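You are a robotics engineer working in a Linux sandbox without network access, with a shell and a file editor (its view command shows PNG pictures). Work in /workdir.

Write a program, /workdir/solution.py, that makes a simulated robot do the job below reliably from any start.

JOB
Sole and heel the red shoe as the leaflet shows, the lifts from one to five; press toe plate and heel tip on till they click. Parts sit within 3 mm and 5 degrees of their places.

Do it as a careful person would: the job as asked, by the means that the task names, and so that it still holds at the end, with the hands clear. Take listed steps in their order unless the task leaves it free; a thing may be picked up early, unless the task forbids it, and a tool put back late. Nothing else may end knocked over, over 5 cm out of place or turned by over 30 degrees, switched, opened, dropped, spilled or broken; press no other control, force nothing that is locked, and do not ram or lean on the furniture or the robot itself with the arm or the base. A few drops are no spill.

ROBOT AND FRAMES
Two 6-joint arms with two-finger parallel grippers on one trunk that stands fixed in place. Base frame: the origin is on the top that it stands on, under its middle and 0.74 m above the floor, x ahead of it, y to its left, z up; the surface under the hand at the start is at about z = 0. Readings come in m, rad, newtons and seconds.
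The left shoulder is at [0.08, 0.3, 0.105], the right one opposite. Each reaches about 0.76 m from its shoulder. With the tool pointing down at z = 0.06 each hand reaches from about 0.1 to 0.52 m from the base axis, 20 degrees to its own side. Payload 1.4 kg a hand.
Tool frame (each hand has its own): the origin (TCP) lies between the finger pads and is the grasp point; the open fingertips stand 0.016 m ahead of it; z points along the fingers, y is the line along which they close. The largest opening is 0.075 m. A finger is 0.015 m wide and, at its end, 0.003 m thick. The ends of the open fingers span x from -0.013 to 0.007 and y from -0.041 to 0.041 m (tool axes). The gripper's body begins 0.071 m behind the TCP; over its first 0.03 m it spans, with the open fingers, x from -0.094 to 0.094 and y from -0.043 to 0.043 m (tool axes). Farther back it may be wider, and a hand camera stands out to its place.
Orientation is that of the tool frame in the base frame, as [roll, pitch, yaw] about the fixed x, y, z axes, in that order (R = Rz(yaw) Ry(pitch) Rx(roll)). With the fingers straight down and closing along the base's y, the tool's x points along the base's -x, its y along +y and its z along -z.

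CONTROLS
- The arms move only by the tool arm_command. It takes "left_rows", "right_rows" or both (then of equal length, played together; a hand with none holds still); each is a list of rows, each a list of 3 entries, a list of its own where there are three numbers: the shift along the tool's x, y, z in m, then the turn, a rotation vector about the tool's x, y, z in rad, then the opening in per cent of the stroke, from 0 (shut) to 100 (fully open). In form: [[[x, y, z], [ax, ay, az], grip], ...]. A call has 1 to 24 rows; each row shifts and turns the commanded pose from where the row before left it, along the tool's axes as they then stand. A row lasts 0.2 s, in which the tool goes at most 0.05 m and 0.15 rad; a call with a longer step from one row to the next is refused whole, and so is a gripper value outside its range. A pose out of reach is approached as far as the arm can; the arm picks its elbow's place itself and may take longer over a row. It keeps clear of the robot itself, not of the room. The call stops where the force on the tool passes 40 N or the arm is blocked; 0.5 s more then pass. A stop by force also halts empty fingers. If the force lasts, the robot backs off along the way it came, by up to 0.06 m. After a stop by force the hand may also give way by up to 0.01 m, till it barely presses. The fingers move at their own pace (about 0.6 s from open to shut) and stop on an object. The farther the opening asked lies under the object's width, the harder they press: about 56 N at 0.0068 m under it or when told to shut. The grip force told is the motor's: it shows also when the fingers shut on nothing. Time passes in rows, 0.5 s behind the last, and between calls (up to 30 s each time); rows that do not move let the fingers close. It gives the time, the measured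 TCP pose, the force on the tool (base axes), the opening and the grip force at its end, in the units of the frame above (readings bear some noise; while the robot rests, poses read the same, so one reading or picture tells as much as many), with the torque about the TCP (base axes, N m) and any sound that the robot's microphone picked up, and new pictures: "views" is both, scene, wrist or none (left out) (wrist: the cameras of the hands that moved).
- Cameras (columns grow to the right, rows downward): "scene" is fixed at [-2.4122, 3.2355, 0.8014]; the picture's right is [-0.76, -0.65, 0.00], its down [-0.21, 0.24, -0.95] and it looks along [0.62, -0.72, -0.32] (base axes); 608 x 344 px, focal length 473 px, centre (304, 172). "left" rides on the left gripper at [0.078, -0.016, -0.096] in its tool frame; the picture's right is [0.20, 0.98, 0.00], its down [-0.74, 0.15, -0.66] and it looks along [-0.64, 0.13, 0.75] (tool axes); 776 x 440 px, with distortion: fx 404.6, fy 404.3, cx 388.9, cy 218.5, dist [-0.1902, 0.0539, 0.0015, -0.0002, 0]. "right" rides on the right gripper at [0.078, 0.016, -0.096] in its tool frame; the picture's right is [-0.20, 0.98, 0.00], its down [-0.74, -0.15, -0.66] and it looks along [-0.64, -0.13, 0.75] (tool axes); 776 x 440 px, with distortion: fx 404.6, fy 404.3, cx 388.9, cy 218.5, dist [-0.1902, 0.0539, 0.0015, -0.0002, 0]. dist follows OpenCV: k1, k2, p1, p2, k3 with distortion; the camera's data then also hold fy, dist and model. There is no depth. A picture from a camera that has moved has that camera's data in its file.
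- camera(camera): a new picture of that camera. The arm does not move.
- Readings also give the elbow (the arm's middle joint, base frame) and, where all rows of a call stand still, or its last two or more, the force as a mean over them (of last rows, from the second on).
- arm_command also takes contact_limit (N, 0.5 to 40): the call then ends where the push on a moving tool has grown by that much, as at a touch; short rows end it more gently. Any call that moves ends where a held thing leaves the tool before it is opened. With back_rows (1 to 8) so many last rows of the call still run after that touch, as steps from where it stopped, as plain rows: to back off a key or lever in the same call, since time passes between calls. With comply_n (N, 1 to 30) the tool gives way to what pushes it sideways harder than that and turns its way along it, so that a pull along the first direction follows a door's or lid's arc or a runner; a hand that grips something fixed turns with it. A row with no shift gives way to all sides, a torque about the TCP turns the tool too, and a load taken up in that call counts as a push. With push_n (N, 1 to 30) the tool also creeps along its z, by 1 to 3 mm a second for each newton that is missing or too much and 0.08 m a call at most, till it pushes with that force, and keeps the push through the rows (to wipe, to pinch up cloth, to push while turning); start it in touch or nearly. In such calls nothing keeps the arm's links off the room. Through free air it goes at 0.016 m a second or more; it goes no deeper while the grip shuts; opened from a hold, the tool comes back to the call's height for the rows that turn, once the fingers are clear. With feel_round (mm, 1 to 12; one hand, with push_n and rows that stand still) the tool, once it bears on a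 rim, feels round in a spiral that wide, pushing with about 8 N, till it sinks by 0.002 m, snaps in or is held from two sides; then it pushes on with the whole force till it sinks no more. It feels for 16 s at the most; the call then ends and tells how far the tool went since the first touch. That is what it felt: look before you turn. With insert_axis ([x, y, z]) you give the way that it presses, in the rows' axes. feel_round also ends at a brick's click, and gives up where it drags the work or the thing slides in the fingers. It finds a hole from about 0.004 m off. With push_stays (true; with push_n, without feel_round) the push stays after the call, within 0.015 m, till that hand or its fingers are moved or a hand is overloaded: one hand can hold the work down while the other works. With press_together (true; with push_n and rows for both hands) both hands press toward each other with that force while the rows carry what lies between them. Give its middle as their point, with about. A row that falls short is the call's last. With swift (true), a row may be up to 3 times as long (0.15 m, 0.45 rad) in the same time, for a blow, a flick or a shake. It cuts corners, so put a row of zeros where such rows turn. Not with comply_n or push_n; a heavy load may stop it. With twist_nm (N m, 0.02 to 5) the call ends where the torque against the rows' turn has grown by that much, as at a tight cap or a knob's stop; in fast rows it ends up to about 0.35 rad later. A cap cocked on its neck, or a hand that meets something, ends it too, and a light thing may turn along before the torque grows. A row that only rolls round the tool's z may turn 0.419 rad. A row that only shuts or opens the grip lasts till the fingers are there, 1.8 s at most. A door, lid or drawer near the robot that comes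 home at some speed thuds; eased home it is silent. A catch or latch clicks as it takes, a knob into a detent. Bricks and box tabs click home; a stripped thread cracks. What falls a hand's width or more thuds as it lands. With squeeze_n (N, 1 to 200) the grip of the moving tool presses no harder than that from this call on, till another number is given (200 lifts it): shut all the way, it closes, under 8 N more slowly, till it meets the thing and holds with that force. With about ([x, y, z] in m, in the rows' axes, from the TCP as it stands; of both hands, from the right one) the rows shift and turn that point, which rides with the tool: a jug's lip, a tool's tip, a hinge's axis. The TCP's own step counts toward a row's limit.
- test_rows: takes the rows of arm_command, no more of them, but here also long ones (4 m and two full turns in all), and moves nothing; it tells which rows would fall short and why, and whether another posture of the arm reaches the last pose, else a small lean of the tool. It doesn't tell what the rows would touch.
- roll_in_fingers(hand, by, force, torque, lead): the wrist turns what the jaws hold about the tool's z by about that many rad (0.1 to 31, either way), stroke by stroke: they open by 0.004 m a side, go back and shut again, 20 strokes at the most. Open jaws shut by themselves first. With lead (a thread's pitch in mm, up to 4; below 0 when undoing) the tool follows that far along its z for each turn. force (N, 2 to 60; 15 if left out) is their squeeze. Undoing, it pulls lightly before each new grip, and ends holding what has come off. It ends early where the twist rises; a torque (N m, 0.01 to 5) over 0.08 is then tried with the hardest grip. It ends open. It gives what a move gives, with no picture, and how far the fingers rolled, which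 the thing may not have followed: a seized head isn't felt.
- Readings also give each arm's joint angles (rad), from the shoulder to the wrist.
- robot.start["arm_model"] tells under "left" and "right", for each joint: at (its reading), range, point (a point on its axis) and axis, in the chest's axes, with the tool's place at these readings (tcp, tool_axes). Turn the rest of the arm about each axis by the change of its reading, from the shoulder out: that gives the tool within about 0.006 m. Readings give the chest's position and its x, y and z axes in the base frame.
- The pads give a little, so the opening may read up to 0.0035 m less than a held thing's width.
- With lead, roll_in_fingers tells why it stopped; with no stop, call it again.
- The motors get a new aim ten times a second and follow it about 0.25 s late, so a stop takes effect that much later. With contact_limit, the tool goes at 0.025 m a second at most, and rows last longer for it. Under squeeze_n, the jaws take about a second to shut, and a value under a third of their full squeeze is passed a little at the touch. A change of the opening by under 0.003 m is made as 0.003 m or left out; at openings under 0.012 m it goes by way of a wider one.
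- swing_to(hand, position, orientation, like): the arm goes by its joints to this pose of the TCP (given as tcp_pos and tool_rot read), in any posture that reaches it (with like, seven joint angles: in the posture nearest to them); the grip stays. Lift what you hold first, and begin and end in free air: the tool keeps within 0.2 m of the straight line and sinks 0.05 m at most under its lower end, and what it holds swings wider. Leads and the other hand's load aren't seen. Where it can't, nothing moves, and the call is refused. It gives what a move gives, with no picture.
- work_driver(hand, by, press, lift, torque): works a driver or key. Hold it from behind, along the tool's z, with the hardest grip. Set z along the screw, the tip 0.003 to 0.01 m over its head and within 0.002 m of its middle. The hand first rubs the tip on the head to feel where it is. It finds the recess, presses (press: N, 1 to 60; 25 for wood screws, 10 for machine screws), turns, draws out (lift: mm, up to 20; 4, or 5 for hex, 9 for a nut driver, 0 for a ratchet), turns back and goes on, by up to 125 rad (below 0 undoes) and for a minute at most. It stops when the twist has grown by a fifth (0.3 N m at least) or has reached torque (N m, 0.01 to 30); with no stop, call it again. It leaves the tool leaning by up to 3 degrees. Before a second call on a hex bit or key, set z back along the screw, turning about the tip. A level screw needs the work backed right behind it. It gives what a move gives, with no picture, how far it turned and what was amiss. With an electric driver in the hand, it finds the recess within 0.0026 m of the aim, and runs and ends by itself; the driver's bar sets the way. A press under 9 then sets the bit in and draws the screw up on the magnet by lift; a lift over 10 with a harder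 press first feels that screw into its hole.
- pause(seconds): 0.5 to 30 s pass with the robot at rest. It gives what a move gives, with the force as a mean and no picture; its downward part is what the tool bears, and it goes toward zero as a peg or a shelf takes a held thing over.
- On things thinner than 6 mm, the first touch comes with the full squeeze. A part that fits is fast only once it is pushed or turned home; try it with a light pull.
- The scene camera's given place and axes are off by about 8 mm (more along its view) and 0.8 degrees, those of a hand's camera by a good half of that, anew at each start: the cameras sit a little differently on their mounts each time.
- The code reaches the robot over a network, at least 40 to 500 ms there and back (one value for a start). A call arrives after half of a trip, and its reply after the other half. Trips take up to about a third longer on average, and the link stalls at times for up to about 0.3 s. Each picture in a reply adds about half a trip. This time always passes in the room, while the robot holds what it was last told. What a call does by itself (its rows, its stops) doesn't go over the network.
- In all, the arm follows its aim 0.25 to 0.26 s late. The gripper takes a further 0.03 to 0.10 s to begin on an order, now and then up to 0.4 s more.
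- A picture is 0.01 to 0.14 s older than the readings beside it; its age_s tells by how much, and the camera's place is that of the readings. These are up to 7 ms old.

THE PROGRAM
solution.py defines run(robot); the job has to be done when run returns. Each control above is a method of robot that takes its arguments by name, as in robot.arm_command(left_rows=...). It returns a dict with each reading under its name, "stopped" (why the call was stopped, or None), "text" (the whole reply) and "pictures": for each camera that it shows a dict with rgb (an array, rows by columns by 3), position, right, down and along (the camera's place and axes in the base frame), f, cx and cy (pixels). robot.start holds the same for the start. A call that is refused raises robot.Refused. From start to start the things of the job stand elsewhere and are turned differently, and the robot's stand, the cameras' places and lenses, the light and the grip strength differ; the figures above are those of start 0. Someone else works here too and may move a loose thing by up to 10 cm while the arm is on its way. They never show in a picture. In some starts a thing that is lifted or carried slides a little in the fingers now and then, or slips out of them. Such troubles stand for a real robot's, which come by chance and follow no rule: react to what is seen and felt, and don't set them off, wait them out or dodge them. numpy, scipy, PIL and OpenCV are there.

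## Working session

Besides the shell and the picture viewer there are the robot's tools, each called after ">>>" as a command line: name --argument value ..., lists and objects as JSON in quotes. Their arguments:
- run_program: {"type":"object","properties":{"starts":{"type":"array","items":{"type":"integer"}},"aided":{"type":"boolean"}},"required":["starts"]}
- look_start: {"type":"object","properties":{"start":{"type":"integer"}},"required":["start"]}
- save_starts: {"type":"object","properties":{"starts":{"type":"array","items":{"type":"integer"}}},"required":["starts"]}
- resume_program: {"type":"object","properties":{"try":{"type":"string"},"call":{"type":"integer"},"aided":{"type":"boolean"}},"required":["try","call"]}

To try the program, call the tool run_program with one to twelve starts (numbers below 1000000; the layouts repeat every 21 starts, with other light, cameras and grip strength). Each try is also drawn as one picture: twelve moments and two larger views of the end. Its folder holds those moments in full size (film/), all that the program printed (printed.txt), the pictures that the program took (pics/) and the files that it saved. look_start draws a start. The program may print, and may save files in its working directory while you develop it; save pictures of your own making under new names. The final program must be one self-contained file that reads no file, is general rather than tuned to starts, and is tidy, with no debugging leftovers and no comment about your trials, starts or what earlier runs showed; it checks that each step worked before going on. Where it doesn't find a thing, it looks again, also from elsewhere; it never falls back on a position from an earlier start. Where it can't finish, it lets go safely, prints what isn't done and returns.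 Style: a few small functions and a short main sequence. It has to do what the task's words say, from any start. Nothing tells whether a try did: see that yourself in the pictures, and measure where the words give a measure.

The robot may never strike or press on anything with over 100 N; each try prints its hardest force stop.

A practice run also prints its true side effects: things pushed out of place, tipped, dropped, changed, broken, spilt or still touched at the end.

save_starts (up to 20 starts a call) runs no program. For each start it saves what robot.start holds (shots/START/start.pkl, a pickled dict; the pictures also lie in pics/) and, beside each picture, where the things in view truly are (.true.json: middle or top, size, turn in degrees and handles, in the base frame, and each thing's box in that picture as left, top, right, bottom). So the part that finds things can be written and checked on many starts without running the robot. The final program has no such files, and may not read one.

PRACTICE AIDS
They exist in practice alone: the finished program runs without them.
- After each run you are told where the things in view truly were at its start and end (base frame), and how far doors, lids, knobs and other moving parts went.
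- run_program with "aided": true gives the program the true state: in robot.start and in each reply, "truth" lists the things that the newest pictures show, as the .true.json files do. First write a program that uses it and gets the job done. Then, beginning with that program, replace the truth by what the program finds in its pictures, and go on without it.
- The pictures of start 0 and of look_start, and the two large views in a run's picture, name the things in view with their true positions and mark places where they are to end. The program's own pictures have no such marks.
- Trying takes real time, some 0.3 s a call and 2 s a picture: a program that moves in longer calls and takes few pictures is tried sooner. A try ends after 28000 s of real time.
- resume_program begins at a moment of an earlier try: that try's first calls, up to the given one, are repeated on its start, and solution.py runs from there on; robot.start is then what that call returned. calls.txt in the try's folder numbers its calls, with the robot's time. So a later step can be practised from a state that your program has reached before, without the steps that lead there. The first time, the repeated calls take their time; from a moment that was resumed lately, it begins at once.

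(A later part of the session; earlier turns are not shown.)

```bash
cd /workdir; cat src/g_job.py src/z_dev.py
```

```text
# ---------------------------------------------------------------- getting ready

def find_shoe(world):
    arm = world.left
    for pan in (0.4, 0.7, 0.1, 1.0, 0.55, -0.2):
        arm.swing(tucked(np.r_[pan, arm.at[1:5], pan]))
        if world.spot_shoe(arm):
            return
    raise Failed("the red shoe is not to be seen")


def calibrate(world):
    """Fit the cameras to the fingers, find the shoe and look at it from all sides that the work needs."""
    for arm in world.arms:
        for _ in range(3):
            travel(world, arm)
            if world.fit_fingers(arm):
                break
            arm.shift((0, 0, -0.03))
        else:
            raise Failed(f"the {arm.hand} camera does not show the fingers")
    find_shoe(world)
    left, right = world.arms
    for along, yaw, distance in [(0.05, 90, 0.21), (0.13, 60, 0.2), (0.06, 20, 0.22), (0.07, 130, 0.2)]:
        if gaze(world, left, apply(world.shoe.pose, np.array([along, 0, 0.01])), heading(world.shoe.pose) + yaw * DEG, distance):
            world.look(left)
    for part, lean in (TOE_PLATE, 28), (LIFTS[0], 15), (SOLE, -18):
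        travel(world, left, up(0.05) @ world.seat(part) @ part.grip(lean * DEG).pose)
        world.look(left)
    travel(world, left)
    for along, yaw, distance in [(0.14, 140, 0.23), (0.12, 110, 0.22), (0.15, 170, 0.21)]:
        if gaze(world, right, apply(world.shoe.pose, np.array([along, 0, 0.02])), heading(world.shoe.pose) + yaw * DEG, distance):
            world.look(right)
    travel(world, right)


# ---------------------------------------------------------------- finding and taking parts

def use(world, arm):
    """Rest the other arm, out of this one's way."""
    other = world.arms[arm is world.left]
    if np.abs(other.q - tucked(other.at)).max() > 0.1:
        travel(world, other)


SURVEY = [(0.26, 0), (0.31, 20), (0.19, 25), (0.37, 28), (0.27, 55), (0.41, 8), (0.18, -10), (0.38, 55), (0.3, -28),
          (0.17, 65), (0.3, 85), (0.2, -50)]


def outward(arm, point):
    return np.arctan2(*(point - arm.points[0])[1::-1])


def confirm(world, part):
    """Look at a part where it is expected, from a side where a mere drawing of it does not pass."""
    mark = world.places[part]
    point = mark.pose[:3, 3]
    arm, yaw, distance = world.left, heading(world.shoe.pose) + 60 * DEG, 0.17
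    if point[2] < 0.1:
        arm = world.nearer(point)[0]
        yaw, distance = outward(arm, point), 0.21
    use(world, arm)
    for turn in 20, -20, 50, -50:
        if gaze(world, arm, point, yaw + turn * DEG, distance):
            fit = world.look(arm)[1].get(mark)
            if fit and fit.support > 0.6 and fit.share > 0.5:
                world.lay_out(part)
                return True
    world.forget(part)
    return False


def seek(world, part):
    """Look around for a part, first where it was last."""
    hint = world.last.get(part, (world.right if part in HEEL_PARTS else world.left).points[0] + (0.26, 0, 0))
    stops = [(arm, arm.points[0] * (1, 1, 0) + reach * np.array([np.cos(pan), np.sin(pan), 0]), 0)
             for arm in world.arms for reach, pan in np.array(SURVEY) * (1, DEG)]
    stops.sort(key=lambda stop: norm(stop[1] - hint))
    if part in world.last:
        stops = [(world.nearer(hint)[0], hint * (1, 1, z), turn) for z, turn in [(1, 0), (0, 25), (0, -25)]] + stops
    for arm, point, turn in stops + [(arm, point, 35) for arm, point, _ in stops]:
        use(world, arm)
        if gaze(world, arm, point, outward(arm, point) + turn * DEG, 0.26):
            if world.spot(world.look(arm)[0], arm, part) and confirm(world, part):
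                return
    raise Failed(f"the {part.name} is not to be seen")


def ease(world, arm, part, T, width):
    """How freely the hand stands at T and comes down to it: over 0 it can, and at 1 there is ample room."""
    joints = min(1, *[(arm.margin(up(height) @ T) + give) / 0.07 - 1 for height, give in [(0, 0), (0.015, 0), (0.045, 0.3)]])
    if joints <= 0:
        return joints
    heights = (0.0025, 0.015, 0.03, 0.045)
    return min(joints, *[clearance(world, arm, up(height) @ T, width, part) / 0.001 for height in heights])


def options(world, part):
    """Groups of grips with their arm, the best first, and whether the part can be set in them."""
    arms = world.nearer(world.places[part].pose[:3, 3])
    if arms[0] is world.left:
        over = up(part.entry + 3 * MM) @ world.seat(part)
        yield world.left, sorted((grip for grip in part.setting_grips() if world.left.margin(over @ grip.pose) > 0.07),
                                 key=lambda grip: world.left.margin(over @ grip.pose) < 0.13), True
    for arm, cant, hold, turn in product(arms, (0, 7, -7, 13, -13, 20, -20), range(len(part.holds)), (0, np.pi)):
        yield arm, [part.grip(lean * DEG, cant * DEG, hold, turn) for lean in (15, 25, 5, -5, -15, 35, -25)], False


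def choose_grip(world, part):
    """The arm, grip and opening to take a part with, and whether it can then be set without a new grip."""
    rest = world.places[part].pose
    for arm, grips, direct in options(world, part):
        grips = [grip for grip in grips
                 if all(norm(log(inv(T) @ rest @ grip.pose) / spread(8, 9)) > 1 for T in world.blocked)]
        for gap in 12 * MM, 6 * MM:
            eases = [ease(world, arm, part, rest @ grip.pose, min(grip.width + gap, 0.075)) for grip in grips]
            for k in np.argsort(np.negative(eases), kind="stable"):
                T = rest @ grips[k].pose
                if eases[k] > 0 and arm.reaches(up(0.02) @ T, pose((-0.004, 0, -0.003)) @ T):
                    return arm, grips[k], min(grips[k].width + gap, 0.075), direct
    raise Failed(f"the {part.name} lies out of reach")


def lift(world, arm):
    """Draw the hand straight up till it is clear."""
    T = arm.tool()
    height = next((h for h in (0.02, 0.035) if clearance(world, arm, up(h) @ T) > 0.004), 0.05)
    arm.go(up(height) @ T, gain=0)


def approach(world, arm, part, grip, opening):
    """Bring the open fingers down round a part, looking on the way."""
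    mark = world.places[part]
    wide = min(clearance(world, arm, up(h) @ mark.pose @ grip.pose, 0.075, part) for h in (0.015, 0.045)) > 0.004
    arm.open(0.075 if wide else opening)
    travel(world, arm, up(0.045) @ mark.pose @ grip.pose)
    for step, height in enumerate((0.015, 0.006, 0, 0, 0, 0, 0, 0)):
        if mark not in world.look(arm)[1]:
            world.forget(part)
            raise Missed(f"The {part.name} is not where it was.")
        T = mark.pose @ grip.pose
        if np.abs(log(inv(arm.tool()) @ T) / spread((1.2, 1.2, 0.6), 1.5)).max() < max(1, step - 4):
            return
        if step == 1:
            arm.open(opening)
        if not arm.go(up(height) @ T, gain=0.7 if step else 1, contact_limit=12) and arm.tool()[2, 3] > T[2, 3] + 2.5 * MM:
            break
    world.blocked.append(T)
    raise Missed(f"Something is in the hand's way at the {part.name}.")


def pick(world, arm, part, grip, opening):
    """Take a part from where it lies."""
    use(world, arm)
    approach(world, arm, part, grip, opening)
    arm.open(0, squeeze_n=10 if part is HEEL_TIP else 200)
    if abs(arm.width - grip.width) > 5 * MM:
        world.blocked.append(arm.tool())
        raise Missed(f"The fingers missed the {part.name}.")
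    grasp = inv(arm.tool()) @ world.places.pop(part).pose
    arm.held, arm.span, world.blocked = part, grip.width, []
    arm.grasp = arm.anchor = pose((0, -(grasp @ grip.hold)[1, 3], 0)) @ grasp
    lift(world, arm)
    world.look(arm)


def let_go(world, arm):
    """Open the fingers a little and draw them up; expect the part where it was."""
    part, T = arm.held, arm.tool() @ arm.grasp
    arm.held = None
    arm.open(arm.width + 8 * MM)
    lift(world, arm)
    arm.open(0.075)
    return T


def set_down(world, arm):
    """Lay the held part on the table between the arms, turned so that the left hand takes it best."""
    part, grip = arm.held, arm.held.setting_grips()[0]
    middle = apply(world.shoe.pose, np.array([0.095, -0.13, 0])) * (1, 1, 0) + (0, 0, part.foot)
    spots = [level(middle, heading(world.shoe.pose) + (15 + turn) * DEG) for turn in sorted(range(-180, 180, 15), key=abs)]
    spots = [T for T in spots if min(arm.margin(up(h) @ T @ inv(arm.grasp)) for h in (0, 0.03)) > 0.07]
    spot = max(spots or [arm.tool() @ arm.grasp], key=lambda T: min(world.left.margin(T @ grip.pose), 0.2))
    travel(world, arm, up(0.04) @ spot @ inv(arm.grasp))
    world.look(arm)
    arm.go(up(0.008) @ spot @ inv(arm.grasp), gain=1)
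    arm.shift((0, 0, -0.016), pace=0.002, contact_limit=5)
    world.place(part, let_go(world, arm))
    world.look(arm)


# ---------------------------------------------------------------- setting parts

def miss(world, part, T):
    """How far a part at T lies beside its seat, how far over it at its pins, and how far over or under it anywhere."""
    points = np.r_[part.pins[:2], part.face]
    off = apply(inv(world.seat(part)) @ T, points) - points
    return norm(off[:, :2], axis=1).max(), off[:2, 2].max(), np.abs(off[:, 2]).max()


def align(world, part, aim, turns, **options):
    """Bring the held part to a pose relative to its seat, looking after each move; tell how it misses the seat."""
    arm = world.left
    for _ in range(turns):
        arm.go(world.seat(part) @ aim @ inv(arm.grasp), **options)
        world.look(arm)
        beside, _, over = miss(world, part, arm.tool() @ arm.grasp @ inv(aim))
        if (beside < 0.6 * MM and over < 1.3 * MM) or arm.force[2] > 15:
            break
    return miss(world, part, arm.tool() @ arm.grasp)


def thread(world, part):
    """Get the held part on to its pins, trying a little to each side if it stops on them; press home one that clicks."""
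    arm, arm.heard = world.left, ""
    for attempt, (x, y) in enumerate(np.array([(0, 0), (0, 0), (0, 1), (0, -1), (1, 0), (-1, 0), (0, 2), (0, -2)]) * 0.8 * MM):
        align(world, part, pose((x, y, part.entry + 0.002)), 7)
        _, height, _ = align(world, part, pose((x, y, part.entry - 0.004)), 1, gain=0.3, pace=0.002)
        if part.clicks and "snap" not in arm.heard:
            arm.press(30 if attempt else 25)
        if "snap" in arm.heard if part.clicks else height < part.entry - 0.0022:
            return True
        align(world, part, up(part.entry + 0.006), 1, gain=part.clicks)
    return False


def lower(world, part):
    """Lower the held part the rest of the way; raise it and try again while it is seen to stop on a rim."""
    for attempt in range(5):
        align(world, part, up(part.rim + 0.002), 1, gain=0.3, pace=0.004, contact_limit=12)
        if part not in LIFTS:
            align(world, part, up(part.rim + 0.002), 3, contact_limit=12)
        beside, _, over = align(world, part, up(part.rim / 4), 1, gain=0.3, pace=0.002)
        if part in LIFTS or over < 0.75 * part.rim or beside < (0.7 + 0.1 * attempt) * MM:
            return


def insert(world, part):
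    """Bring the held part over its seat, lower it on to it and let it go; tell whether it is home."""
    arm = world.left
    travel(world, arm, up(part.entry + 0.018) @ world.seat(part) @ inv(arm.grasp))
    world.look(arm)
    align(world, part, up(part.entry + 0.006), 1, gain=1)
    if part is HEEL_TIP:
        arm.open(0, squeeze_n=200)
        world.look(arm)
    if part is not CORK and not thread(world, part):
        set_down(world, arm)
        return False
    if not part.clicks:
        lower(world, part)
    let_go(world, arm)
    return inspect(world, part) or part.clicks or nudge(world, part)


def inspect(world, part):
    """Tell whether a part that was just let go sits in its seat; if not, expect it where it seems to be."""
    arm = world.left
    view = world.snap(arm)
    whole = Shape().add(world.shoe.shape, np.eye(4)).add(part.shape, part.seat)
    fit = view.track(whole, inv(arm.camera()) @ world.shoe.pose, 2 * world.doubt(arm, world.shoe))
    if fit.support > 0.55:
        world.note(arm, {world.shoe: fit})
    fit, _ = view.check(part.shape, inv(arm.camera()) @ world.seat(part), spread((0.5, 0.5, 0.3), (0.3, 0.3, 1)), spread(2, 4))
    world.place(part, arm.camera() @ fit.pose, 3)
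    return fit.support > 0.55 and seated(world, part)


def seated(world, part):
    beside, _, over = miss(world, part, world.places[part].pose)
    return beside < 2 * MM and over < 1.5 * MM


def push_edge(world, part):
    """With shut fingers, push the edge of a part that stands out over the rim of its hollow inward."""
    arm, edge = world.left, part.shape.walls.any(1) & (np.abs(part.shape.points[:, 0]) < 0.04)
    points, sides = part.shape.points[edge], part.shape.walls[edge]
    off = apply(inv(world.seat(part)) @ world.places[part].pose, points) - points
    k = np.argmax((off * sides).sum(1) + off[:, 2] / 2)
    rim = world.seat(part) @ pose(points[k] + (0, 0, part.rim))
    grip = max(part.setting_grips(), key=lambda grip: min(arm.margin(up(0.02) @ rim @ grip.pose), 0.1))
    tip = np.abs(sides[k] @ grip.hold[:3, :2]) @ (5.5 * MM, 2.8 * MM)
    arm.open(0)
    travel(world, arm, rim @ pose((tip + 0.009) * sides[k] + (0, 0, 0.025)) @ grip.pose)
    for out, height in (0.009, 0.006), (0.009, 0), (0.009, 0), (0.004, 0), (0.001, 0), (-0.002, 0):
        world.look(arm)
        arm.go(rim @ pose((tip + out) * sides[k] + (0, 0, height)) @ grip.pose, pace=0.002, contact_limit=12)
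    lift(world, arm)
    arm.open(0.075)
    travel(world, arm, up(0.02) @ world.seat(part) @ grip.pose)


def nudge(world, part):
    """Work a part that lies askew on the rim of its hollow into it; tell whether it is home."""
    for _ in range(3 if part in (SHANK, CORK) else 0):
        beside, _, over = miss(world, part, world.places[part].pose)
        if max(beside, over) > 7 * MM:
            break
        push_edge(world, part)
        if inspect(world, part):
            return True
    return False


def locate(world, part):
    if not (part in world.places and confirm(world, part)):
        seek(world, part)


def advance(world, part):
    """Find the part and take the next step with it; tell whether it is home."""
    locate(world, part)
    if (seated(world, part) and not part.clicks) or nudge(world, part):
        return True
    arm, grip, opening, direct = choose_grip(world, part)
    pick(world, arm, part, grip, opening)
    if direct:
        return insert(world, part)
    set_down(world, arm)
    return False


def recover(world):
    """After a miss or a slip: lay down what is still held, note where to look for the rest, and get the hands clear."""
    for arm in world.arms:
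        if arm.held and arm.width > 2 * MM:
            arm.anchor, arm.span = None, arm.width
            with suppress(Failed):
                set_down(world, arm)
        if arm.held:
            world.last[arm.held], arm.held = (arm.tool() @ arm.grasp)[:3, 3], None
        if clearance(world, arm, arm.tool()) < 0.012:
            if not arm.opening:
                arm.open(arm.width + 8 * MM)
            lift(world, arm)
        arm.open(0.075)


def fit_part(world, part):
    for _ in range(12):
        try:
            if advance(world, part):
                return world.join(part)
        except Missed as trouble:
            print(trouble)
            recover(world)
    raise Failed(f"the {part.name} could not be set")


def run(robot):
    world = World(robot)
    try:
        calibrate(world)
        locate(world, LIFTS[0])
        for part in PARTS:
            fit_part(world, part)
    except (Failed, robot.Refused) as trouble:
        print(f"Stopped: {trouble}. Not done: {', '.join(part.name for part in world.loose)}.")
    with suppress(Failed, robot.Refused):
        recover(world)
        for arm in world.arms:
            travel(world, arm)
# ================================================================ development only
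import pickle as _pickle, time as _time, traceback as _tb
np.set_printoptions(precision=2, suppress=True, linewidth=220)
_SH = level([.3414, .2072, .1187], -90 * DEG)
_D = SimpleNamespace(n=0, log=[], truth={}, t0=_time.process_time(), save=True, rt=0, loud=False)
def _md(v): return np.r_[v[:3] / MM, v[3:] / DEG].round(1)
def _tpart(x):
    n = x['name']
    if n == 'heel lift': return LIFTS[int(np.argmin(np.abs(np.array([.05, .048, .046, .043, .041]) - x['size'][1])))]
    return {'cork filler': CORK, 'leather sole': SOLE, 'rubber heel tip': HEEL_TIP, 'shank': SHANK, 'toe plate': TOE_PLATE}.get(n)
def _say(*a):
    s = f"[{_D.n} {_D.rt:.0f}s] " + ' '.join(map(str, a))
    with open('log.txt', 'a') as h: h.write(s + '\n')
    if _D.loud: print(s)
def print(*a, _p=print):
    _p(*a)
    if not _D.loud:
        with open('log.txt', 'a') as h: h.write('>>>> ' + ' '.join(map(str, a)) + '\n')
class _Robot:
    def __init__(s, r): s.r = r; s.start = r.start; s.Refused = r.Refused; _D.log.append(('start', {}, r.start))
    def __getattr__(s, name):
        def call(**kw):
            rep = getattr(s.r, name)(**kw); _D.n += 1; _D.rt = rep.get('time', _D.rt)
            keep = {k: v for k, v in rep.items() if k != 'pictures'}
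            keep['pictures'] = {c: {k: v for k, v in p.items() if k != 'rgb'} for c, p in rep.get('pictures', {}).items()}
            _D.log.append((name, kw, keep))
            if rep.get('truth'): _D.truth = {_tpart(x): x for x in rep['truth'] if _tpart(x)}
            odd = [l for l in rep['text'].split('\n') if not l.startswith(('stopped in', 'time', 'left_', 'right_', 'chest', 'left joints', 'right joints', 'truth', 'stops so far')) and 'joints allow' not in l]
            if name not in ('camera', 'test_rows') and (odd or rep['stopped']): _say('   !!', str(rep['stopped'])[:75], odd)
            return rep
        return call
def _overlay(view, items, name):
    if not _D.save: return
    im = view.rgb.astype(np.uint8)[:, :, ::-1].copy()
    for shape, T, B in items:
        keep = view.blockers; view.blockers = [b for b in keep if b[0] is not shape]
        p, n = view.edges(shape, T, B); view.blockers = keep
        if not len(p): continue
        uv = project(apply(T, p)); d, f = view.measure(uv, n, 2)
        for u, dd, ff in zip(uv, d, f):
            cv2.circle(im, tuple(np.rint(u * 16).astype(int)), 10, (0, 255, 0) if ff * np.exp(-(dd / 1.2) ** 2) > .3 else (255, 0, 255), -1, cv2.LINE_AA, 4)
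    cv2.imwrite(f'o{_D.n:03d}.jpg', im, [cv2.IMWRITE_JPEG_QUALITY, 88])
def _name(world, m): return 'shoe' if m is world.shoe else next((p.name.replace(' ', '')[:5] for p, k in world.places.items() if k is m), '?')
_look, _held, _note = World.look, World.fit_held, World.note
def _look2(world, arm):
    view, fits = _look(world, arm); eye = inv(arm.camera())
    items = [(m.shape, f.pose, []) for m, f in fits.items()] + ([(arm.held.shape, inv(arm.mount) @ arm.grasp, [])] if arm.held else [])
    _overlay(view, items, '')
    s = ' '.join(f"{_name(world, m)}:{f.support:.2f}/{f.share:.1f}" for m, f in fits.items())
    extra = ''
    if arm.held:
        p = arm.held; e = log(inv(world.shoe.pose @ p.seat) @ arm.tool() @ arm.grasp)
        if norm(e[:3]) < .07:
            extra = f" seat {_md(e)}"
            if p in _D.truth: extra += f" T{_terr(p)}"
    _say('  look', arm.hand[0], s, 'loc', _md(log(arm.local))[:3], 'F', arm.force, extra)
    return view, fits
def _terr(p):
    x = _D.truth[p]; P = apply(_SH @ p.seat, p.shape.points); m = (P.min(0) + P.max(0)) / 2; d = _SH[:3, :3].T @ (np.array(x['centre']) - m)
    return f"{(d / MM).round(1)} yaw {x['yaw'] + 90:.0f} tilt {x.get('tilt')}"
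def _held2(world, view, arm):
    g = arm.grasp; p = arm.held
    try: _held(world, view, arm)
    except Missed:
        _overlay(view, [(p.shape, inv(arm.mount) @ g, [])], ''); _say('  held LOST width', arm.width); raise
    view.blockers.pop(); f = view.refine(p.shape, inv(arm.mount) @ arm.grasp, spread(.01, .01), reaches=(2,)); view.blockers.append((p.shape, f.pose))
    d = _md(log(inv(g) @ arm.grasp))
    if np.abs(d).max() > .25 or f.support < .6: _say(f'  held {f.support:.2f}/{f.share:.1f} moved', d, 'w', arm.width)
World.look, World.fit_held = _look2, _held2
class _P(_pickle.Pickler):
    def persistent_id(s, o):
        if isinstance(o, _Robot): return ('robot', 0)
        if isinstance(o, Part): return ('part', PARTS.index(o))
        if isinstance(o, type) and globals().get(o.__name__) is o: return ('cls', o.__name__)
def _snap(world, f):
    with open(f, 'wb') as h: _P(h, 4).dump(world)
def _load(robot, data):
    import io
    class U(_pickle.Unpickler):
        def persistent_load(s, k): return robot if k[0] == 'robot' else PARTS[k[1]] if k[0] == 'part' else globals()[k[1]]
    return U(io.BytesIO(data)).load()
def _trace(name, show=None):
    f = globals()[name]
    def g(world, *a, **k):
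        if name in ('insert', 'pick', 'fit_part') and _D.save: _snap(world, f'state_{_D.n}_{name}.pkl')
        _say(name, *[getattr(x, 'name', getattr(x, 'hand', '')) for x in a])
        r = f(world, *a, **k)
        if show: show(world, a, r)
        return r
    globals()[name] = g
def _ins(world, a, r):
    p = a[0]
    _say('  inspected', p.name, r, _md(log(inv(world.seat(p)) @ world.places[p].pose)), _terr(p) if p in _D.truth else '')
for _n in 'calibrate fit_part seek pick set_down insert let_go recover'.split(): _trace(_n)
for _n in 'confirm thread lower push_edge advance'.split(): _trace(_n, lambda w, a, r, n=_n: _say('  ', n, '->', r))
_trace('inspect', _ins)
_trace('choose_grip', lambda w, a, r: _say('  grip', r[0].hand, 'tilt', round(180 - tilt(r[1].pose) / DEG), _md(log(r[1].hold)), r[2:], 'at', _md(log(w.places[a[0]].pose))))
_check = View.check
def _check2(view, shape, T, tight, wide):
    fit, moved = _check(view, shape, T, tight, wide)
    _D.fit = fit
    if moved or not view.blockers[0][0] or fit.support < .6 or _D.insp: _say(f'    check {fit.support:.2f}/{fit.share:.1f}', moved, _md(log(inv(T) @ fit.pose)))
    if _D.insp: _overlay(view, [(shape, fit.pose, [])], '')
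    return fit, moved
View.check = _check2
_D.insp = False
_inspect = inspect
def inspect(world, part):
    _D.insp = True
    try: return _inspect(world, part)
    finally: _D.insp = False
_run = run
def run(robot):
    try: _run(_Robot(robot))
    except Exception: _tb.print_exc(); print(_tb.format_exc())
    finally:
        print('cpu', round(_time.process_time() - _D.t0))
        if _D.save: _pickle.dump(_D.log, open('log.pkl', 'wb'))
```

```bash
cd /workdir; ls runs | tail -12; ls runs/020_start13 | head -30; cut -c1-200 runs/020_start13/log.txt | head -80
```

```text
016_start3
017_start14
018_start14
019_start13
019_start14
019_start2
020_start1
020_start13
020_start2
020_start6
020_start7
020_start8
calls.txt
film
film.png
log.pkl
log.txt
o008.jpg
o010.jpg
o012.jpg
o014.jpg
o016.jpg
o018.jpg
o021.jpg
o023.jpg
o025.jpg
o028.jpg
o030.jpg
o032.jpg
o035.jpg
o037.jpg
o041.jpg
o043.jpg
o046.jpg
o048.jpg
o051.jpg
o053.jpg
o055.jpg
o057.jpg
o059.jpg
o061.jpg
o063.jpg
[0 0s] calibrate
[8 11s]   look l shoe:0.60/1.4 loc [ 0.1  0.  -0. ] F [-2.8  2.  -3.4] 
[10 14s]   look l shoe:0.66/1.5 loc [-0.1  0.2 -0. ] F [-2.8  2.9 -2.2] 
[12 18s]   look l shoe:0.67/1.5 loc [ 0.  -0.1  0. ] F [-3.9  1.8 -4. ] 
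[14 24s]   look l shoe:0.74/1.5 loc [-0.1  0.1  0. ] F [-3.4  4.5 -5. ] 
[16 28s]   look l shoe:0.80/1.0 loc [0.2 0.  0.1] F [-2.8  1.3 -2.9] 
[18 34s]   look l shoe:0.78/0.7 loc [ 0.   0.2 -0.1] F [-4.1  0.4 -3.8] 
[21 42s]   look r shoe:0.73/1.2 loc [ 0. -0. -0.] F [-0.9 -2.6 -1.7] 
[23 45s]   look r shoe:0.78/1.5 loc [ 0.2 -0.1 -0.1] F [1.7 4.9 2.8] 
[25 51s]   look r shoe:0.76/1.4 loc [ 0.1 -0.1 -0.3] F [-4.  -4.  -4.5] 
[26 57s] seek lift 1
[28 58s]   look r  loc [0. 0. 0.] F [-1.8 -1.5  0.7] 
[30 60s]   look r  loc [0. 0. 0.] F [1.6 1.3 1.9] 
[30 60s] confirm lift 1
[32 66s]   look r lift1:0.77/1.3 loc [ 0.1  0.  -0. ] F [0.7 0.8 1.4] 
[32 66s]    confirm -> True
[32 66s] fit_part shank
[32 66s] advance shank
[32 66s] seek shank
[35 72s]   look l shoe:0.77/0.3 loc [ 0.  -0.1 -0.1] F [-0.2 -1.5  1.6] 
[35 72s] confirm shank
[37 77s]   look l shank:0.85/1.4 loc [-0. -0. -0.] F [-1.   0.4  0. ] 
[37 77s]    confirm -> True
[37 77s] choose_grip shank
[38 77s]   grip left tilt 18 [  0.   0.   0.   0.   0. 180.] (np.float64(0.027800000000000002), True) at [249.4 415.6  28.4   0.2  -0.2 -61.7]
[38 77s] pick left shank  
[41 85s]   look l shank:0.91/0.8 sole:0.89/0.5 loc [-0.2  0.  -0.1] F [-1.5 -2.8 -1.8] 
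[43 88s]   look l shank:0.88/0.8 sole:0.88/0.5 loc [-0.1 -0.2 -0. ] F [-0.1 -0.8  2. ] 
[46 91s]   look l shank:0.87/0.8 sole:0.87/0.5 loc [ 0.  -0.1  0.1] F [-0.6  0.2  0.9] 
[48 93s]   look l shank:0.90/0.8 sole:0.87/0.5 loc [ 0.2 -0.1  0.2] F [-0.5 -0.7  1.9] 
[51 96s]   held 0.83/0.6 moved [ 0.1  0.3  0.  -0.1 -0.2  0.3] w 0.0147
[51 96s]   look l sole:0.88/0.5 loc [ 0.2 -0.2 -0. ] F [-1.7 -2.9 -2.7] 
[51 96s] insert shank
[53 101s]     check 0.83/0.6 True [ 0.3  0.4  1.4 -0.1 -1.2  0.4]
[53 101s]   held 0.83/0.6 moved [ 0.2  0.2  1.3  0.  -1.   0. ] w 0.0147
[53 101s]   look l shoe:0.92/0.3 corkf:0.78/0.2 sole:0.81/0.2 loc [-0.1  0.2 -0. ] F [-3.7  1.2 -4.1]  seat [-2.4 -0.1 64.3  0.2 -0.7  0.1] T[-3.3 -1.4 61.4] yaw 0 tilt 1
[55 104s]   look l shoe:0.89/0.3 corkf:0.65/0.3 sole:0.81/0.2 loc [-0.   0.1 -0.1] F [2.7 1.  1.4]  seat [ 1.8 -1.4 51.  -0.4 -0.6 -0.2] T[ 0.7 -2.4 47.4] yaw -1 tilt 1
[55 104s] thread shank
[57 105s]   look l shoe:0.88/0.3 corkf:0.65/0.3 sole:0.85/0.2 loc [ 0.   0.1 -0. ] F [ 2.4 -1.3  1.3]  seat [ 1.  -0.7 45.5 -0.4 -0.3 -0. ] T[ 0.7 -1.4 41.4] yaw 0 tilt 2
[59 107s]   look l shoe:0.89/0.3 corkf:0.70/0.3 sole:0.82/0.2 loc [-0.1 -0.1 -0.1] F [2.8 1.2 1.2]  seat [ 0.6 -0.1 44.2 -0.1  0.3 -0.1] T[-0.3 -1.4 40.4] yaw 0 tilt 2
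[61 109s]   look l shoe:0.88/0.3 corkf:0.68/0.3 sole:0.84/0.2 loc [0.3 0.2 0.2] F [ 1.3 -1.9  0.6]  seat [-0.7 -0.2 44.   0.   0.2  0.1] T[-0.3 -1.4 40.4] yaw 0 tilt 2
[63 111s]   look l shoe:0.89/0.3 corkf:0.62/0.3 sole:0.84/0.2 loc [0.3 0.2 0.2] F [ 1.1 -0.5 -0.3]  seat [-0.6 -0.1 44.1  0.   0.1  0.1] T[-0.3 -1.4 40.4] yaw 0 tilt 2
[65 113s]   look l shoe:0.88/0.3 corkf:0.59/0.3 sole:0.85/0.2 loc [0.1 0.1 0. ] F [-2.1  0.4 -2.2]  seat [-0.1  0.1 44.8  0.2  0.1  0. ] T[-0.3 -1.4 41.4] yaw 0 tilt 2
[67 115s]   look l shoe:0.87/0.3 corkf:0.61/0.3 sole:0.85/0.2 loc [ 0.1 -0.   0.1] F [ 1.3 -0.5  1.7]  seat [ 0.5  0.7 40.1  0.2 -0.1  0.1] T[ 0.7 -0.4 36.4] yaw 0 tilt 2
[67 115s]    thread -> True
[67 115s] lower shank
[69 118s]   held 0.75/0.6 moved [ 0.1 -0.  -0.3  0.1  0.3 -0.1] w 0.0147
[69 118s]   look l shoe:0.80/0.3 sole:0.79/0.2 loc [-0.  -0.4 -0.1] F [3.6 0.3 4.8]  seat [ 1.   0.3  6.6  0.2 -0.   0. ] T[ 0.7 -0.4  3.4] yaw 0 tilt 2
[71 120s]   look l shoe:0.80/0.3 sole:0.80/0.2 loc [0.3 0.1 0.1] F [-1.5 -0.8 -0.3]  seat [ 0.3  0.6  6.4  0.1 -0.1  0. ] T[-0.3 -0.4  3.4] yaw 0 tilt 2
[73 122s]   look l shoe:0.80/0.3 sole:0.80/0.2 loc [ 0.1 -0.2 -0. ] F [1.5 0.9 5.6]  seat [ 0.7  0.4  6.4  0.1 -0.3  0. ] T[-0.3 -0.4  3.4] yaw 0 tilt 1
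[75 124s]   look l shoe:0.78/0.3 loc [ 0.  -0.2 -0.1] F [-1.5  1.5  1.3]  seat [ 0.9  0.5  6.6  0.1 -0.2 -0.1] T[-0.3 -0.4  3.4] yaw 0 tilt 1
[77 126s]   look l shoe:0.80/0.3 loc [-0.3 -0.3 -0.5] F [ 2.   3.5 12.1]  seat [ 1.1  0.2  5.8  0.  -0.7 -0.2] T[-0.3 -0.4  3.4] yaw 0 tilt 1
[79 128s]   look l shoe:0.77/0.3 loc [-0.1 -0.2 -0.3] F [-2.6  4.3  3.3]  seat [ 1.1  0.5  6.4  0.  -0.5 -0.1] T[-0.3 -0.4  3.4] yaw 0 tilt 1
[81 130s]   look l shoe:0.79/0.3 loc [-0.1 -0.3 -0.2] F [-2.2  2.7  2.3]  seat [ 1.1  0.4  6.6  0.1 -0.3 -0.2] T[-0.3 -0.4  3.4] yaw 0 tilt 1
[83 132s]   look l shoe:0.81/0.3 sole:0.81/0.2 loc [-0.1 -0.3 -0.2] F [2.2 0.5 6.5]  seat [ 0.9  0.4  6.4  0.2 -0.2 -0.1] T[-0.3 -0.4  3.4] yaw 0 tilt 1
[85 134s]   look l shoe:0.79/0.3 loc [-0.1 -0.3 -0.2] F [3.4 1.4 9. ]  seat [ 1.   0.2  6.2  0.2 -0.3 -0. ] T[-0.3 -0.4  3.4] yaw 0 tilt 1
[87 136s]   look l shoe:0.81/0.3 loc [-0.2 -0.3 -0.4] F [ 2.4  5.4 15.3]  seat [ 1.   0.1  5.7  0.1 -0.8  0.1] T[-0.3 -0.4  3.4] yaw 0 tilt 1
[89 138s]   look l shoe:0.80/0.3 sole:0.78/0.2 loc [ 0.1 -0.1 -0.1] F [-2.2  4.9  5.5]  seat [ 0.5  0.4  5.9 -0.1 -0.2  0.1] T[-0.3 -0.4  3.4] yaw 0 tilt 1
[91 140s]   look l shoe:0.80/0.3 sole:0.80/0.2 loc [ 0.  -0.2 -0.1] F [2.7 2.7 6.8]  seat [ 0.7  0.4  6.2  0.1 -0.1  0. ] T[-0.3 -0.4  3.4] yaw 0 tilt 1
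[93 142s]   look l shoe:0.79/0.3 sole:0.79/0.2 loc [-0.  -0.2 -0.2] F [1.1 1.3 9. ]  seat [ 0.7  0.3  6.1  0.  -0.1  0. ] T[-0.3 -0.4  3.4] yaw 0 tilt 1
[95 144s]   look l shoe:0.82/0.3 sole:0.82/0.2 loc [ 0.1 -0.2 -0. ] F [2.4 0.  8.4]  seat [ 0.5  0.3  6.   0.1 -0.2  0.1] T[-0.3 -0.4  3.4] yaw 0 tilt 1
[97 146s]   look l shoe:0.82/0.3 sole:0.81/0.2 loc [-0.2 -0.3 -0.5] F [-2.   9.6 16.4]  seat [ 0.9  0.   5.4  0.1 -0.8  0.2] T[-0.3 -0.4  3.4] yaw 0 tilt 0
[99 148s]   look l shoe:0.81/0.3 sole:0.82/0.2 loc [-0.  -0.1 -0.2] F [-2.7  6.   9.4]  seat [ 0.6  0.4  5.8  0.1 -0.5  0.2] T[-0.3 -0.4  3.4] yaw 0 tilt 1
[101 150s]   look l shoe:0.78/0.3 sole:0.81/0.2 loc [-0.  -0.  -0.2] F [-3.1  4.6  9.9]  seat [ 0.6  0.4  6.  -0.  -0.  -0. ] T[-0.3 -0.4  3.4] yaw 0 tilt 1
[103 151s]   look l shoe:0.78/0.3 sole:0.81/0.2 loc [-0.  -0.1 -0.2] F [ 1.1  3.7 12. ]  seat [ 0.7  0.4  6.  -0.  -0.  -0. ] T[-0.3 -0.4  3.4] yaw 0 tilt 1
[105 153s]   look l shoe:0.81/0.3 sole:0.81/0.2 loc [ 0.1 -0.1 -0.1] F [ 2.7  1.8 10.9]  seat [ 0.5  0.4  5.9  0.2 -0.  -0. ] T[-0.3 -0.4  3.4] yaw 0 tilt 1
[107 156s]   look l shoe:0.82/0.3 loc [-0.2 -0.3 -0.4] F [ 1.7  4.3 17.7]  seat [ 0.8  0.1  5.4  0.3 -0.9  0.1] T[-0.3 -0.4  3.4] yaw 0 tilt 0
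[107 156s]    lower -> None
[107 156s] let_go left
[110 161s] inspect shank
[111 161s]     check 0.91/0.8 True [-0.1  0.2  1.4 -0.6 -1.6  0.3]
[111 161s]   inspected shank False [-0.1  0.2  1.4 -0.6 -1.6  0.3] [-0.3 -0.4  0.4] yaw 0 tilt 0
[111 161s] push_edge shank
[113 165s]    !! stopped in row 3 (left hand): the force on the tool passed its limit at 50  []
>>>> The left arm did not get through.
[113 165s] recover
[117 171s] advance shank
[117 171s] confirm shank
[119 176s]   look l shoe:0.61/1.3 lift3:0.88/0.7 corkf:0.68/1.1 sole:0.91/1.0 toepl:0.70/1.2 shank:0.51/1.3 loc [ 0.4 -0.1  0.3] F [-0.7  1.4 -2.5] 
[121 179s]   look l shoe:0.65/1.1 lift2:0.97/0.5 lift3:0.76/1.3 lift5:0.80/1.2 sole:0.80/0.3 loc [-0.  -0.4  0.4] F [ 2.9 -1.7  1.1] 
```

```bash
cd /workdir; for r in 020_start6 020_start7; do echo == $r; grep -n -B6 -A3 -E '!!.*(force|Force|40)|did not get' runs/$r/log.txt | cut -c1-220 | head -120; done
```

```text
== 020_start6
196-[282 410s]   look l shoe:0.71/0.9 loc [-0.1  0.3  0.1] F [ 2.2 -4.7  6.8]  seat [-0.2 -0.7  1.2  0.2 -0.2 -0.2] T[ 0.2 -0.4  1.2] yaw 0 tilt 0
197-[283 427s]    !! None ['the left tool went since the first touch: [-0.0004, -0.0001, 0.0]']
198-[285 428s]   look l shoe:0.72/1.0 loc [-0.3  0.3 -0. ] F [-1.7  3.  -2.4]  seat [-1.5 -3.7  3.4 -1.4  0.6  0.4] T[-1.8 -2.4  4.2] yaw 1 tilt 1
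199-[285 428s]    thread -> False
200-[285 428s] set_down left
201-[287 433s]   look l lift3:0.88/1.1 loc [-0. -0. -0.] F [-0.2  1.   1. ] 
202:[289 437s]    !! stopped in row 5 (left hand): the force on the tool changed by as much as w []
203-[289 437s] let_go left
204-[293 441s]   look l toepl:0.87/1.2 loc [-0.  0. -0.] F [ 0.8 -2.8  0.2] 
205-[293 441s]    advance -> False
--
266-[378 592s]   look r lift1:0.85/1.3 lift3:0.92/0.6 lift5:0.85/1.4 heelt:0.79/1.4 loc [-0.2 -0.4  0.1] F [2.1 1.9 0.4] 
267-[381 594s]   look r lift1:0.87/1.3 lift3:0.89/0.4 lift5:0.85/1.4 heelt:0.79/1.4 loc [-0.1 -0.2 -0. ] F [1.6 0.6 1.6] 
268-[383 596s]   look r lift1:0.87/1.3 lift3:0.90/0.3 lift5:0.85/1.4 heelt:0.79/1.4 loc [ 0.1  0.2 -0.1] F [-0.5  0.2  0.8] 
269-[386 599s]   look r lift3:0.94/0.8 lift5:0.87/1.4 heelt:0.76/1.3 loc [0.2 0.2 0.1] F [ 0.   1.2 -3.3] 
270-[386 599s] set_down right
271-[388 605s]   look r lift3:0.86/1.3 lift5:0.90/0.8 heelt:0.71/1.3 loc [-0.  -0.1 -0.1] F [-1.8 -5.6 -0.9] 
272:[390 609s]    !! stopped in row 5 (right hand): the force on the tool changed by as much as  []
273-[390 609s] let_go right
274-[394 613s]   look r lift3:0.87/1.3 lift5:0.90/0.8 heelt:0.74/1.3 lift1:0.94/1.3 loc [-0.1  0.   0.1] F [ 0.8  2.3 -0.5] 
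275-[394 613s]    advance -> False
--
315-[439 674s]   look r lift2:0.94/1.3 lift3:0.89/1.3 lift4:0.88/1.3 lift5:0.89/1.3 heelt:0.79/0.6 loc [-0.   0.1  0.1] F [-0.6  0.6  1.8] 
316-[441 676s]   look r lift2:0.93/1.3 lift3:0.87/1.3 lift4:0.86/1.3 lift5:0.87/1.3 heelt:0.82/0.6 loc [-0.  -0.2  0.2] F [-0.3 -0.1  1.9] 
317-[444 679s]   held 0.90/1.1 moved [-0.1  0.   0.4  0.2  0.   0.1] w 0.0581
318-[444 679s]   look r shoe:0.83/0.2 lift3:0.88/1.3 lift4:0.88/1.3 lift5:0.87/1.2 heelt:0.74/0.3 loc [-0.   0.   0.1] F [-0.7 -0.3 -2.9] 
319-[444 679s] set_down right
320-[446 684s]   look r lift3:0.81/1.3 lift5:0.91/0.8 heelt:0.72/1.3 loc [-0.  -0.1 -0. ] F [-1.5 -5.7 -2. ] 
321:[448 688s]    !! stopped in row 6 (right hand): the force on the tool changed by as much as  []
322-[448 688s] let_go right
323-[452 692s]   look r lift3:0.85/1.3 lift5:0.89/0.8 heelt:0.72/1.3 lift2:0.95/1.3 loc [-0.1 -0.   0.1] F [1.1 2.2 0. ] 
324-[452 692s]    advance -> False
--
365-[501 755s]   look r lift3:0.93/1.2 lift5:0.80/1.3 heelt:0.89/0.6 loc [ 0.1 -0.1  0.1] F [-1.5 -0.9 -1. ] 
366-[503 756s]   look r lift3:0.93/1.2 lift5:0.78/1.3 heelt:0.91/0.6 loc [ 0.4 -0.1  0.1] F [-0.8 -1.2 -1.5] 
367-[506 760s]   held 0.92/1.0 moved [-0.  -0.6 -0.3 -0.  -0.1  0.9] w 0.0442
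368-[506 760s]   look r lift5:0.84/1.3 heelt:0.92/0.4 loc [ 0.4 -0.1  0. ] F [-0.8 -0.3 -1.2] 
369-[506 760s] set_down right
370-[509 767s]   look r  loc [0. 0. 0.] F [-0.1  0.5  1.8] 
371:[511 771s]    !! stopped in row 7 (right hand): the force on the tool changed by as much as  []
372-[511 771s] let_go right
373-[515 774s]   look r lift3:0.97/1.2 loc [-0. -0. -0.] F [-1.2 -1.  -1.7] 
374-[515 774s]    advance -> False
--
423-[577 848s]   look r lift4:0.83/1.3 lift5:0.87/0.5 heelt:0.88/1.4 loc [-0.  -0.3  0.1] F [ 0.8 -1.5  1.1] 
424-[579 849s]   look r lift4:0.82/1.3 lift5:0.88/0.4 heelt:0.89/1.4 loc [-0.  -0.2  0.1] F [1.1 1.4 1.4] 
425-[581 851s]   look r lift4:0.82/1.3 lift5:0.90/0.5 heelt:0.88/1.4 loc [0.2 0.2 0. ] F [-1.2 -1.4 -0.5] 
426-[584 854s]   look r lift5:0.90/1.0 heelt:0.88/1.4 loc [ 0.1  0.3 -0. ] F [-1.   1.8 -3.1] 
427-[584 854s] set_down right
428-[586 860s]   look r lift5:0.89/0.7 heelt:0.73/1.2 loc [-0.   0.  -0.1] F [-1.2 -6.  -0.9] 
429:[588 864s]    !! stopped in row 6 (right hand): the force on the tool changed by as much as  []
430-[588 864s] let_go right
431-[592 868s]   look r lift5:0.88/0.7 heelt:0.72/1.3 lift4:0.96/1.3 loc [-0.1 -0.  -0.1] F [0.9 4.1 0.6] 
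432-[592 868s]    advance -> False
--
471-[636 928s]   look r lift5:0.93/1.3 loc [-0.4  0.1 -0.2] F [-0.4  0.6  2.1] 
472-[639 931s]   look r lift5:0.93/1.3 loc [-0.2 -0.1 -0. ] F [-0.4 -2.1  1.5] 
473-[641 932s]   look r lift5:0.93/1.3 loc [-0.3 -0.2 -0.1] F [-1.2 -0.8  2.1] 
474-[644 936s]   look r heelt:0.76/0.6 loc [-0.  0. -0.] F [-1.4 -0.6 -2.5] 
475-[644 936s] set_down right
476-[646 942s]   look r heelt:0.74/1.3 loc [-0.1  0.1 -0. ] F [-0.9 -6.4 -1. ] 
477:[648 945s]    !! stopped in row 2 (right hand): the force on the tool changed by as much as  []
478-[648 945s] let_go right
479-[652 949s]   look r heelt:0.71/1.3 lift5:0.88/1.3 loc [-0.1  0.1 -0. ] F [ 0.7 -1.3 -0.4] 
480-[652 949s]    advance -> False
--
520-[699 1009s]   look r heelt:0.83/1.4 loc [-0.   0.1 -0.2] F [0.3 0.6 2.2] 
521-[702 1012s]     check 0.75/1.2 True [ 0.5  2.4 -1.4  1.4 -0.9 -1.3]
522-[702 1012s]   held 0.77/1.1 moved [ 0.5  2.4 -1.4  1.4 -0.9 -1.3] w 0.0526
523-[702 1012s]   look r  loc [0. 0. 0.] F [ 0.1  0.4 -3.3] 
524-[702 1012s] set_down right
525-[705 1019s]   look r  loc [0. 0. 0.] F [-0.1 -4.8  0.2] 
526:[707 1023s]    !! stopped in row 7 (right hand): the force on the tool changed by as much as  []
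527-[707 1023s] let_go right
528-[711 1027s]   look r heelt:0.90/1.4 loc [-0.  0.  0.] F [ 0.3  2.2 -1.3] 
529-[711 1027s]    advance -> False
--
615-[840 1276s]    !! None ['the left tool went since the first touch: [0.0002, 0.0005, 0.0003]']
616-[842 1277s]     check 0.70/1.2 True [ 1.9 -1.1  0.3  5.4  3.2  1.4]
617-[842 1277s]   held 0.70/1.2 moved [ 1.7 -1.2  0.3  5.6  3.2  1.4] w 0.0534
618-[842 1277s]   look l shoe:0.76/0.7 loc [0.1 0.1 0.3] F [-3.5  2.9 -2.4]  seat [-2.1 -7.5  5.3  4.1  4.3  0.7] T[-3.4 -2.4  4.7] yaw 0 tilt 10
619-[842 1277s]    thread -> False
620-[842 1277s] set_down left
621:[843 1282s]    !! stopped in row 14 (left hand): the force on the tool passed its limit at 62 []
622:>>>> The left arm did not get through.
623-[843 1282s] recover
624-[843 1282s] set_down left
625:[844 1285s]    !! stopped in row 12 (left hand): the force on the tool passed its limit at 53 []
626-[848 1290s] advance heel tip
627-[848 1290s] seek heel tip
628-[850 1294s]   look l shoe:0.81/1.3 loc [ 0.2  0.3 -0. ] F [ 1.6 -1.   2.8] 
== 020_start7
147-[201 244s]   look l toepl:0.91/1.2 loc [ 0.2 -0.3  0. ] F [ 0.7 -0.3  2.6] 
148-[203 246s]   look l toepl:0.89/1.2 loc [ 0.1  0.2 -0.1] F [-2.2  0.8 -0.1] 
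149-[206 250s]   look l toepl:0.93/1.2 loc [ 0.1  0.3 -0.1] F [-0.5  0.4  1.2] 
150-[208 251s]   look l toepl:0.92/1.2 loc [ 0.1 -0.1 -0. ] F [ 0.  -0.6  1.7] 
151-[211 254s]   look l  loc [0. 0. 0.] F [-0.1  0.2 -3.1] 
152-[211 254s] set_down left
153:[212 260s]    !! stopped in row 21 (left hand): the force on the tool passed its limit at 40 []
154:>>>> The left arm did not get through.
155-[212 260s] recover
156-[212 260s] set_down left
157:[213 264s]    !! stopped in row 12 (left hand): the force on the tool passed its limit at 58 []
158-[217 269s] advance toe plate
159-[217 269s] seek toe plate
160-[219 273s]   look l shoe:0.83/1.0 lift2:0.95/0.6 lift3:0.90/1.3 lift5:0.92/1.3 loc [-0.1 -0.2  0.3] F [ 0.9 -2.3  2.2] 
--
170-[233 294s]   look l lift2:0.94/1.3 lift5:0.88/0.5 toepl:0.65/1.1 loc [ 0.4 -0.2  0.3] F [-0.5  0.2  2.5] 
171-[236 297s]     check 0.46/0.8 False [-0.1  0.1  0.1 -0.  -0.   0.3]
172-[236 297s]     check 0.46/0.8 False [-0.1  0.1  0.1 -0.  -0.   0.3]
173-[236 297s]   held 0.47/0.8 moved [-0.1  0.1  0.1 -0.  -0.   0.3] w 0.0224
174-[236 297s]   look l lift2:0.95/1.3 lift4:0.81/0.6 lift5:0.88/0.9 loc [ 0.  -0.1  0.1] F [-0.4  0.2 -2.7] 
175-[236 297s] set_down left
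176:[237 302s]    !! stopped in row 20 (left hand): the force on the tool passed its limit at 55 []
177:>>>> The left arm did not get through.
178-[237 302s] recover
179-[237 302s] set_down left
180-[239 311s]    !! None ['the left forearm leant on something, up to 10 N']
181-[240 311s]   look l lift3:0.92/0.4 lift5:0.94/0.3 loc [ 1.3 -0.2  1. ] F [-17.3   1.6   2.6] 
182:[241 313s]    !! stopped in row 4 (left hand): the force on the tool passed its limit at 43  ['the left forearm leant on something, up to 19 N']
183:[242 314s]    !! stopped in row 2 (left hand): the force on the tool changed by as much as w ['the left forearm leant on something, up to 15 N']
184-[242 314s] let_go left
185-[246 319s]   look l lift2:0.96/0.4 lift3:0.93/0.5 lift5:0.93/0.8 toepl:0.81/1.2 loc [-0.1  1.   0.5] F [-1.2  1.  -1.3] 
186-[249 323s] advance toe plate
--
286-[359 567s]   look l lift3:0.94/0.4 lift5:0.92/1.3 toepl:0.87/1.1 loc [0.  0.1 0.1] F [0.3 0.7 1.8] 
287-[361 568s]   look l lift5:0.91/1.3 toepl:0.88/1.1 loc [0.2 0.  0.1] F [-0.5  0.5  4.4] 
288-[364 572s]   look l lift1:0.92/0.3 lift2:0.98/0.3 lift3:0.89/0.9 lift5:0.93/1.3 loc [-0.1  0.3  0.2] F [ 0.4  0.1 -1.9] 
289-[364 572s] set_down left
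290-[367 581s]   look l lift1:0.89/0.4 lift2:0.96/1.3 lift4:0.92/1.3 lift5:0.88/1.3 loc [ 0.2  0.2 -0.1] F [-0.3 -1.6  6.6] 
291-[368 584s]    !! stopped in row 4 (left hand): the arm was blocked (hand on something outsid []
292:[369 585s]    !! stopped in row 2 (left hand): the force on the tool changed by as much as w []
293-[369 585s] let_go left
294-[373 590s]   look l lift1:0.78/0.5 lift2:0.92/0.3 lift4:0.94/1.1 lift5:0.88/1.2 toepl:0.88/1.1 loc [ 0.4  0.3 -0.2] F [ 1.2 -2.3  0.4] 
295-[373 590s]    advance -> False
--
381-[514 855s]     check 0.89/0.9 True [ 0.  -0.4  0.1 -1.7  0.3  0.1]
382-[514 855s]   held 0.89/0.9 moved [ 0.  -0.3  0.1 -1.7  0.2  0. ] w 0.0224
383-[514 855s]   look l shoe:0.76/0.9 loc [-0.2  0.2  0.2] F [ 1.   3.3 -2.5]  seat [-0.  -2.3  3.6 -2.8  0.3  0.2] T[  0.2 -51.4   4.2] yaw 0 tilt 3
384-[514 855s]    thread -> False
385-[514 855s] set_down left
386-[515 860s]    !! None ["left hand out of reach, approached as far as the arm can: row 16 (row 16: the arm would meet the robot's body; short by 0.024 m and 0.087 rad)"]
387:>>>> The left arm did not get through.
388-[515 860s] recover
389-[515 860s] set_down left
390-[516 863s]    !! None ["left hand out of reach, approached as far as the arm can: row 9 (row 9: the arm would meet the robot's body; short by 0.022 m and 0.087 rad)"]
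```

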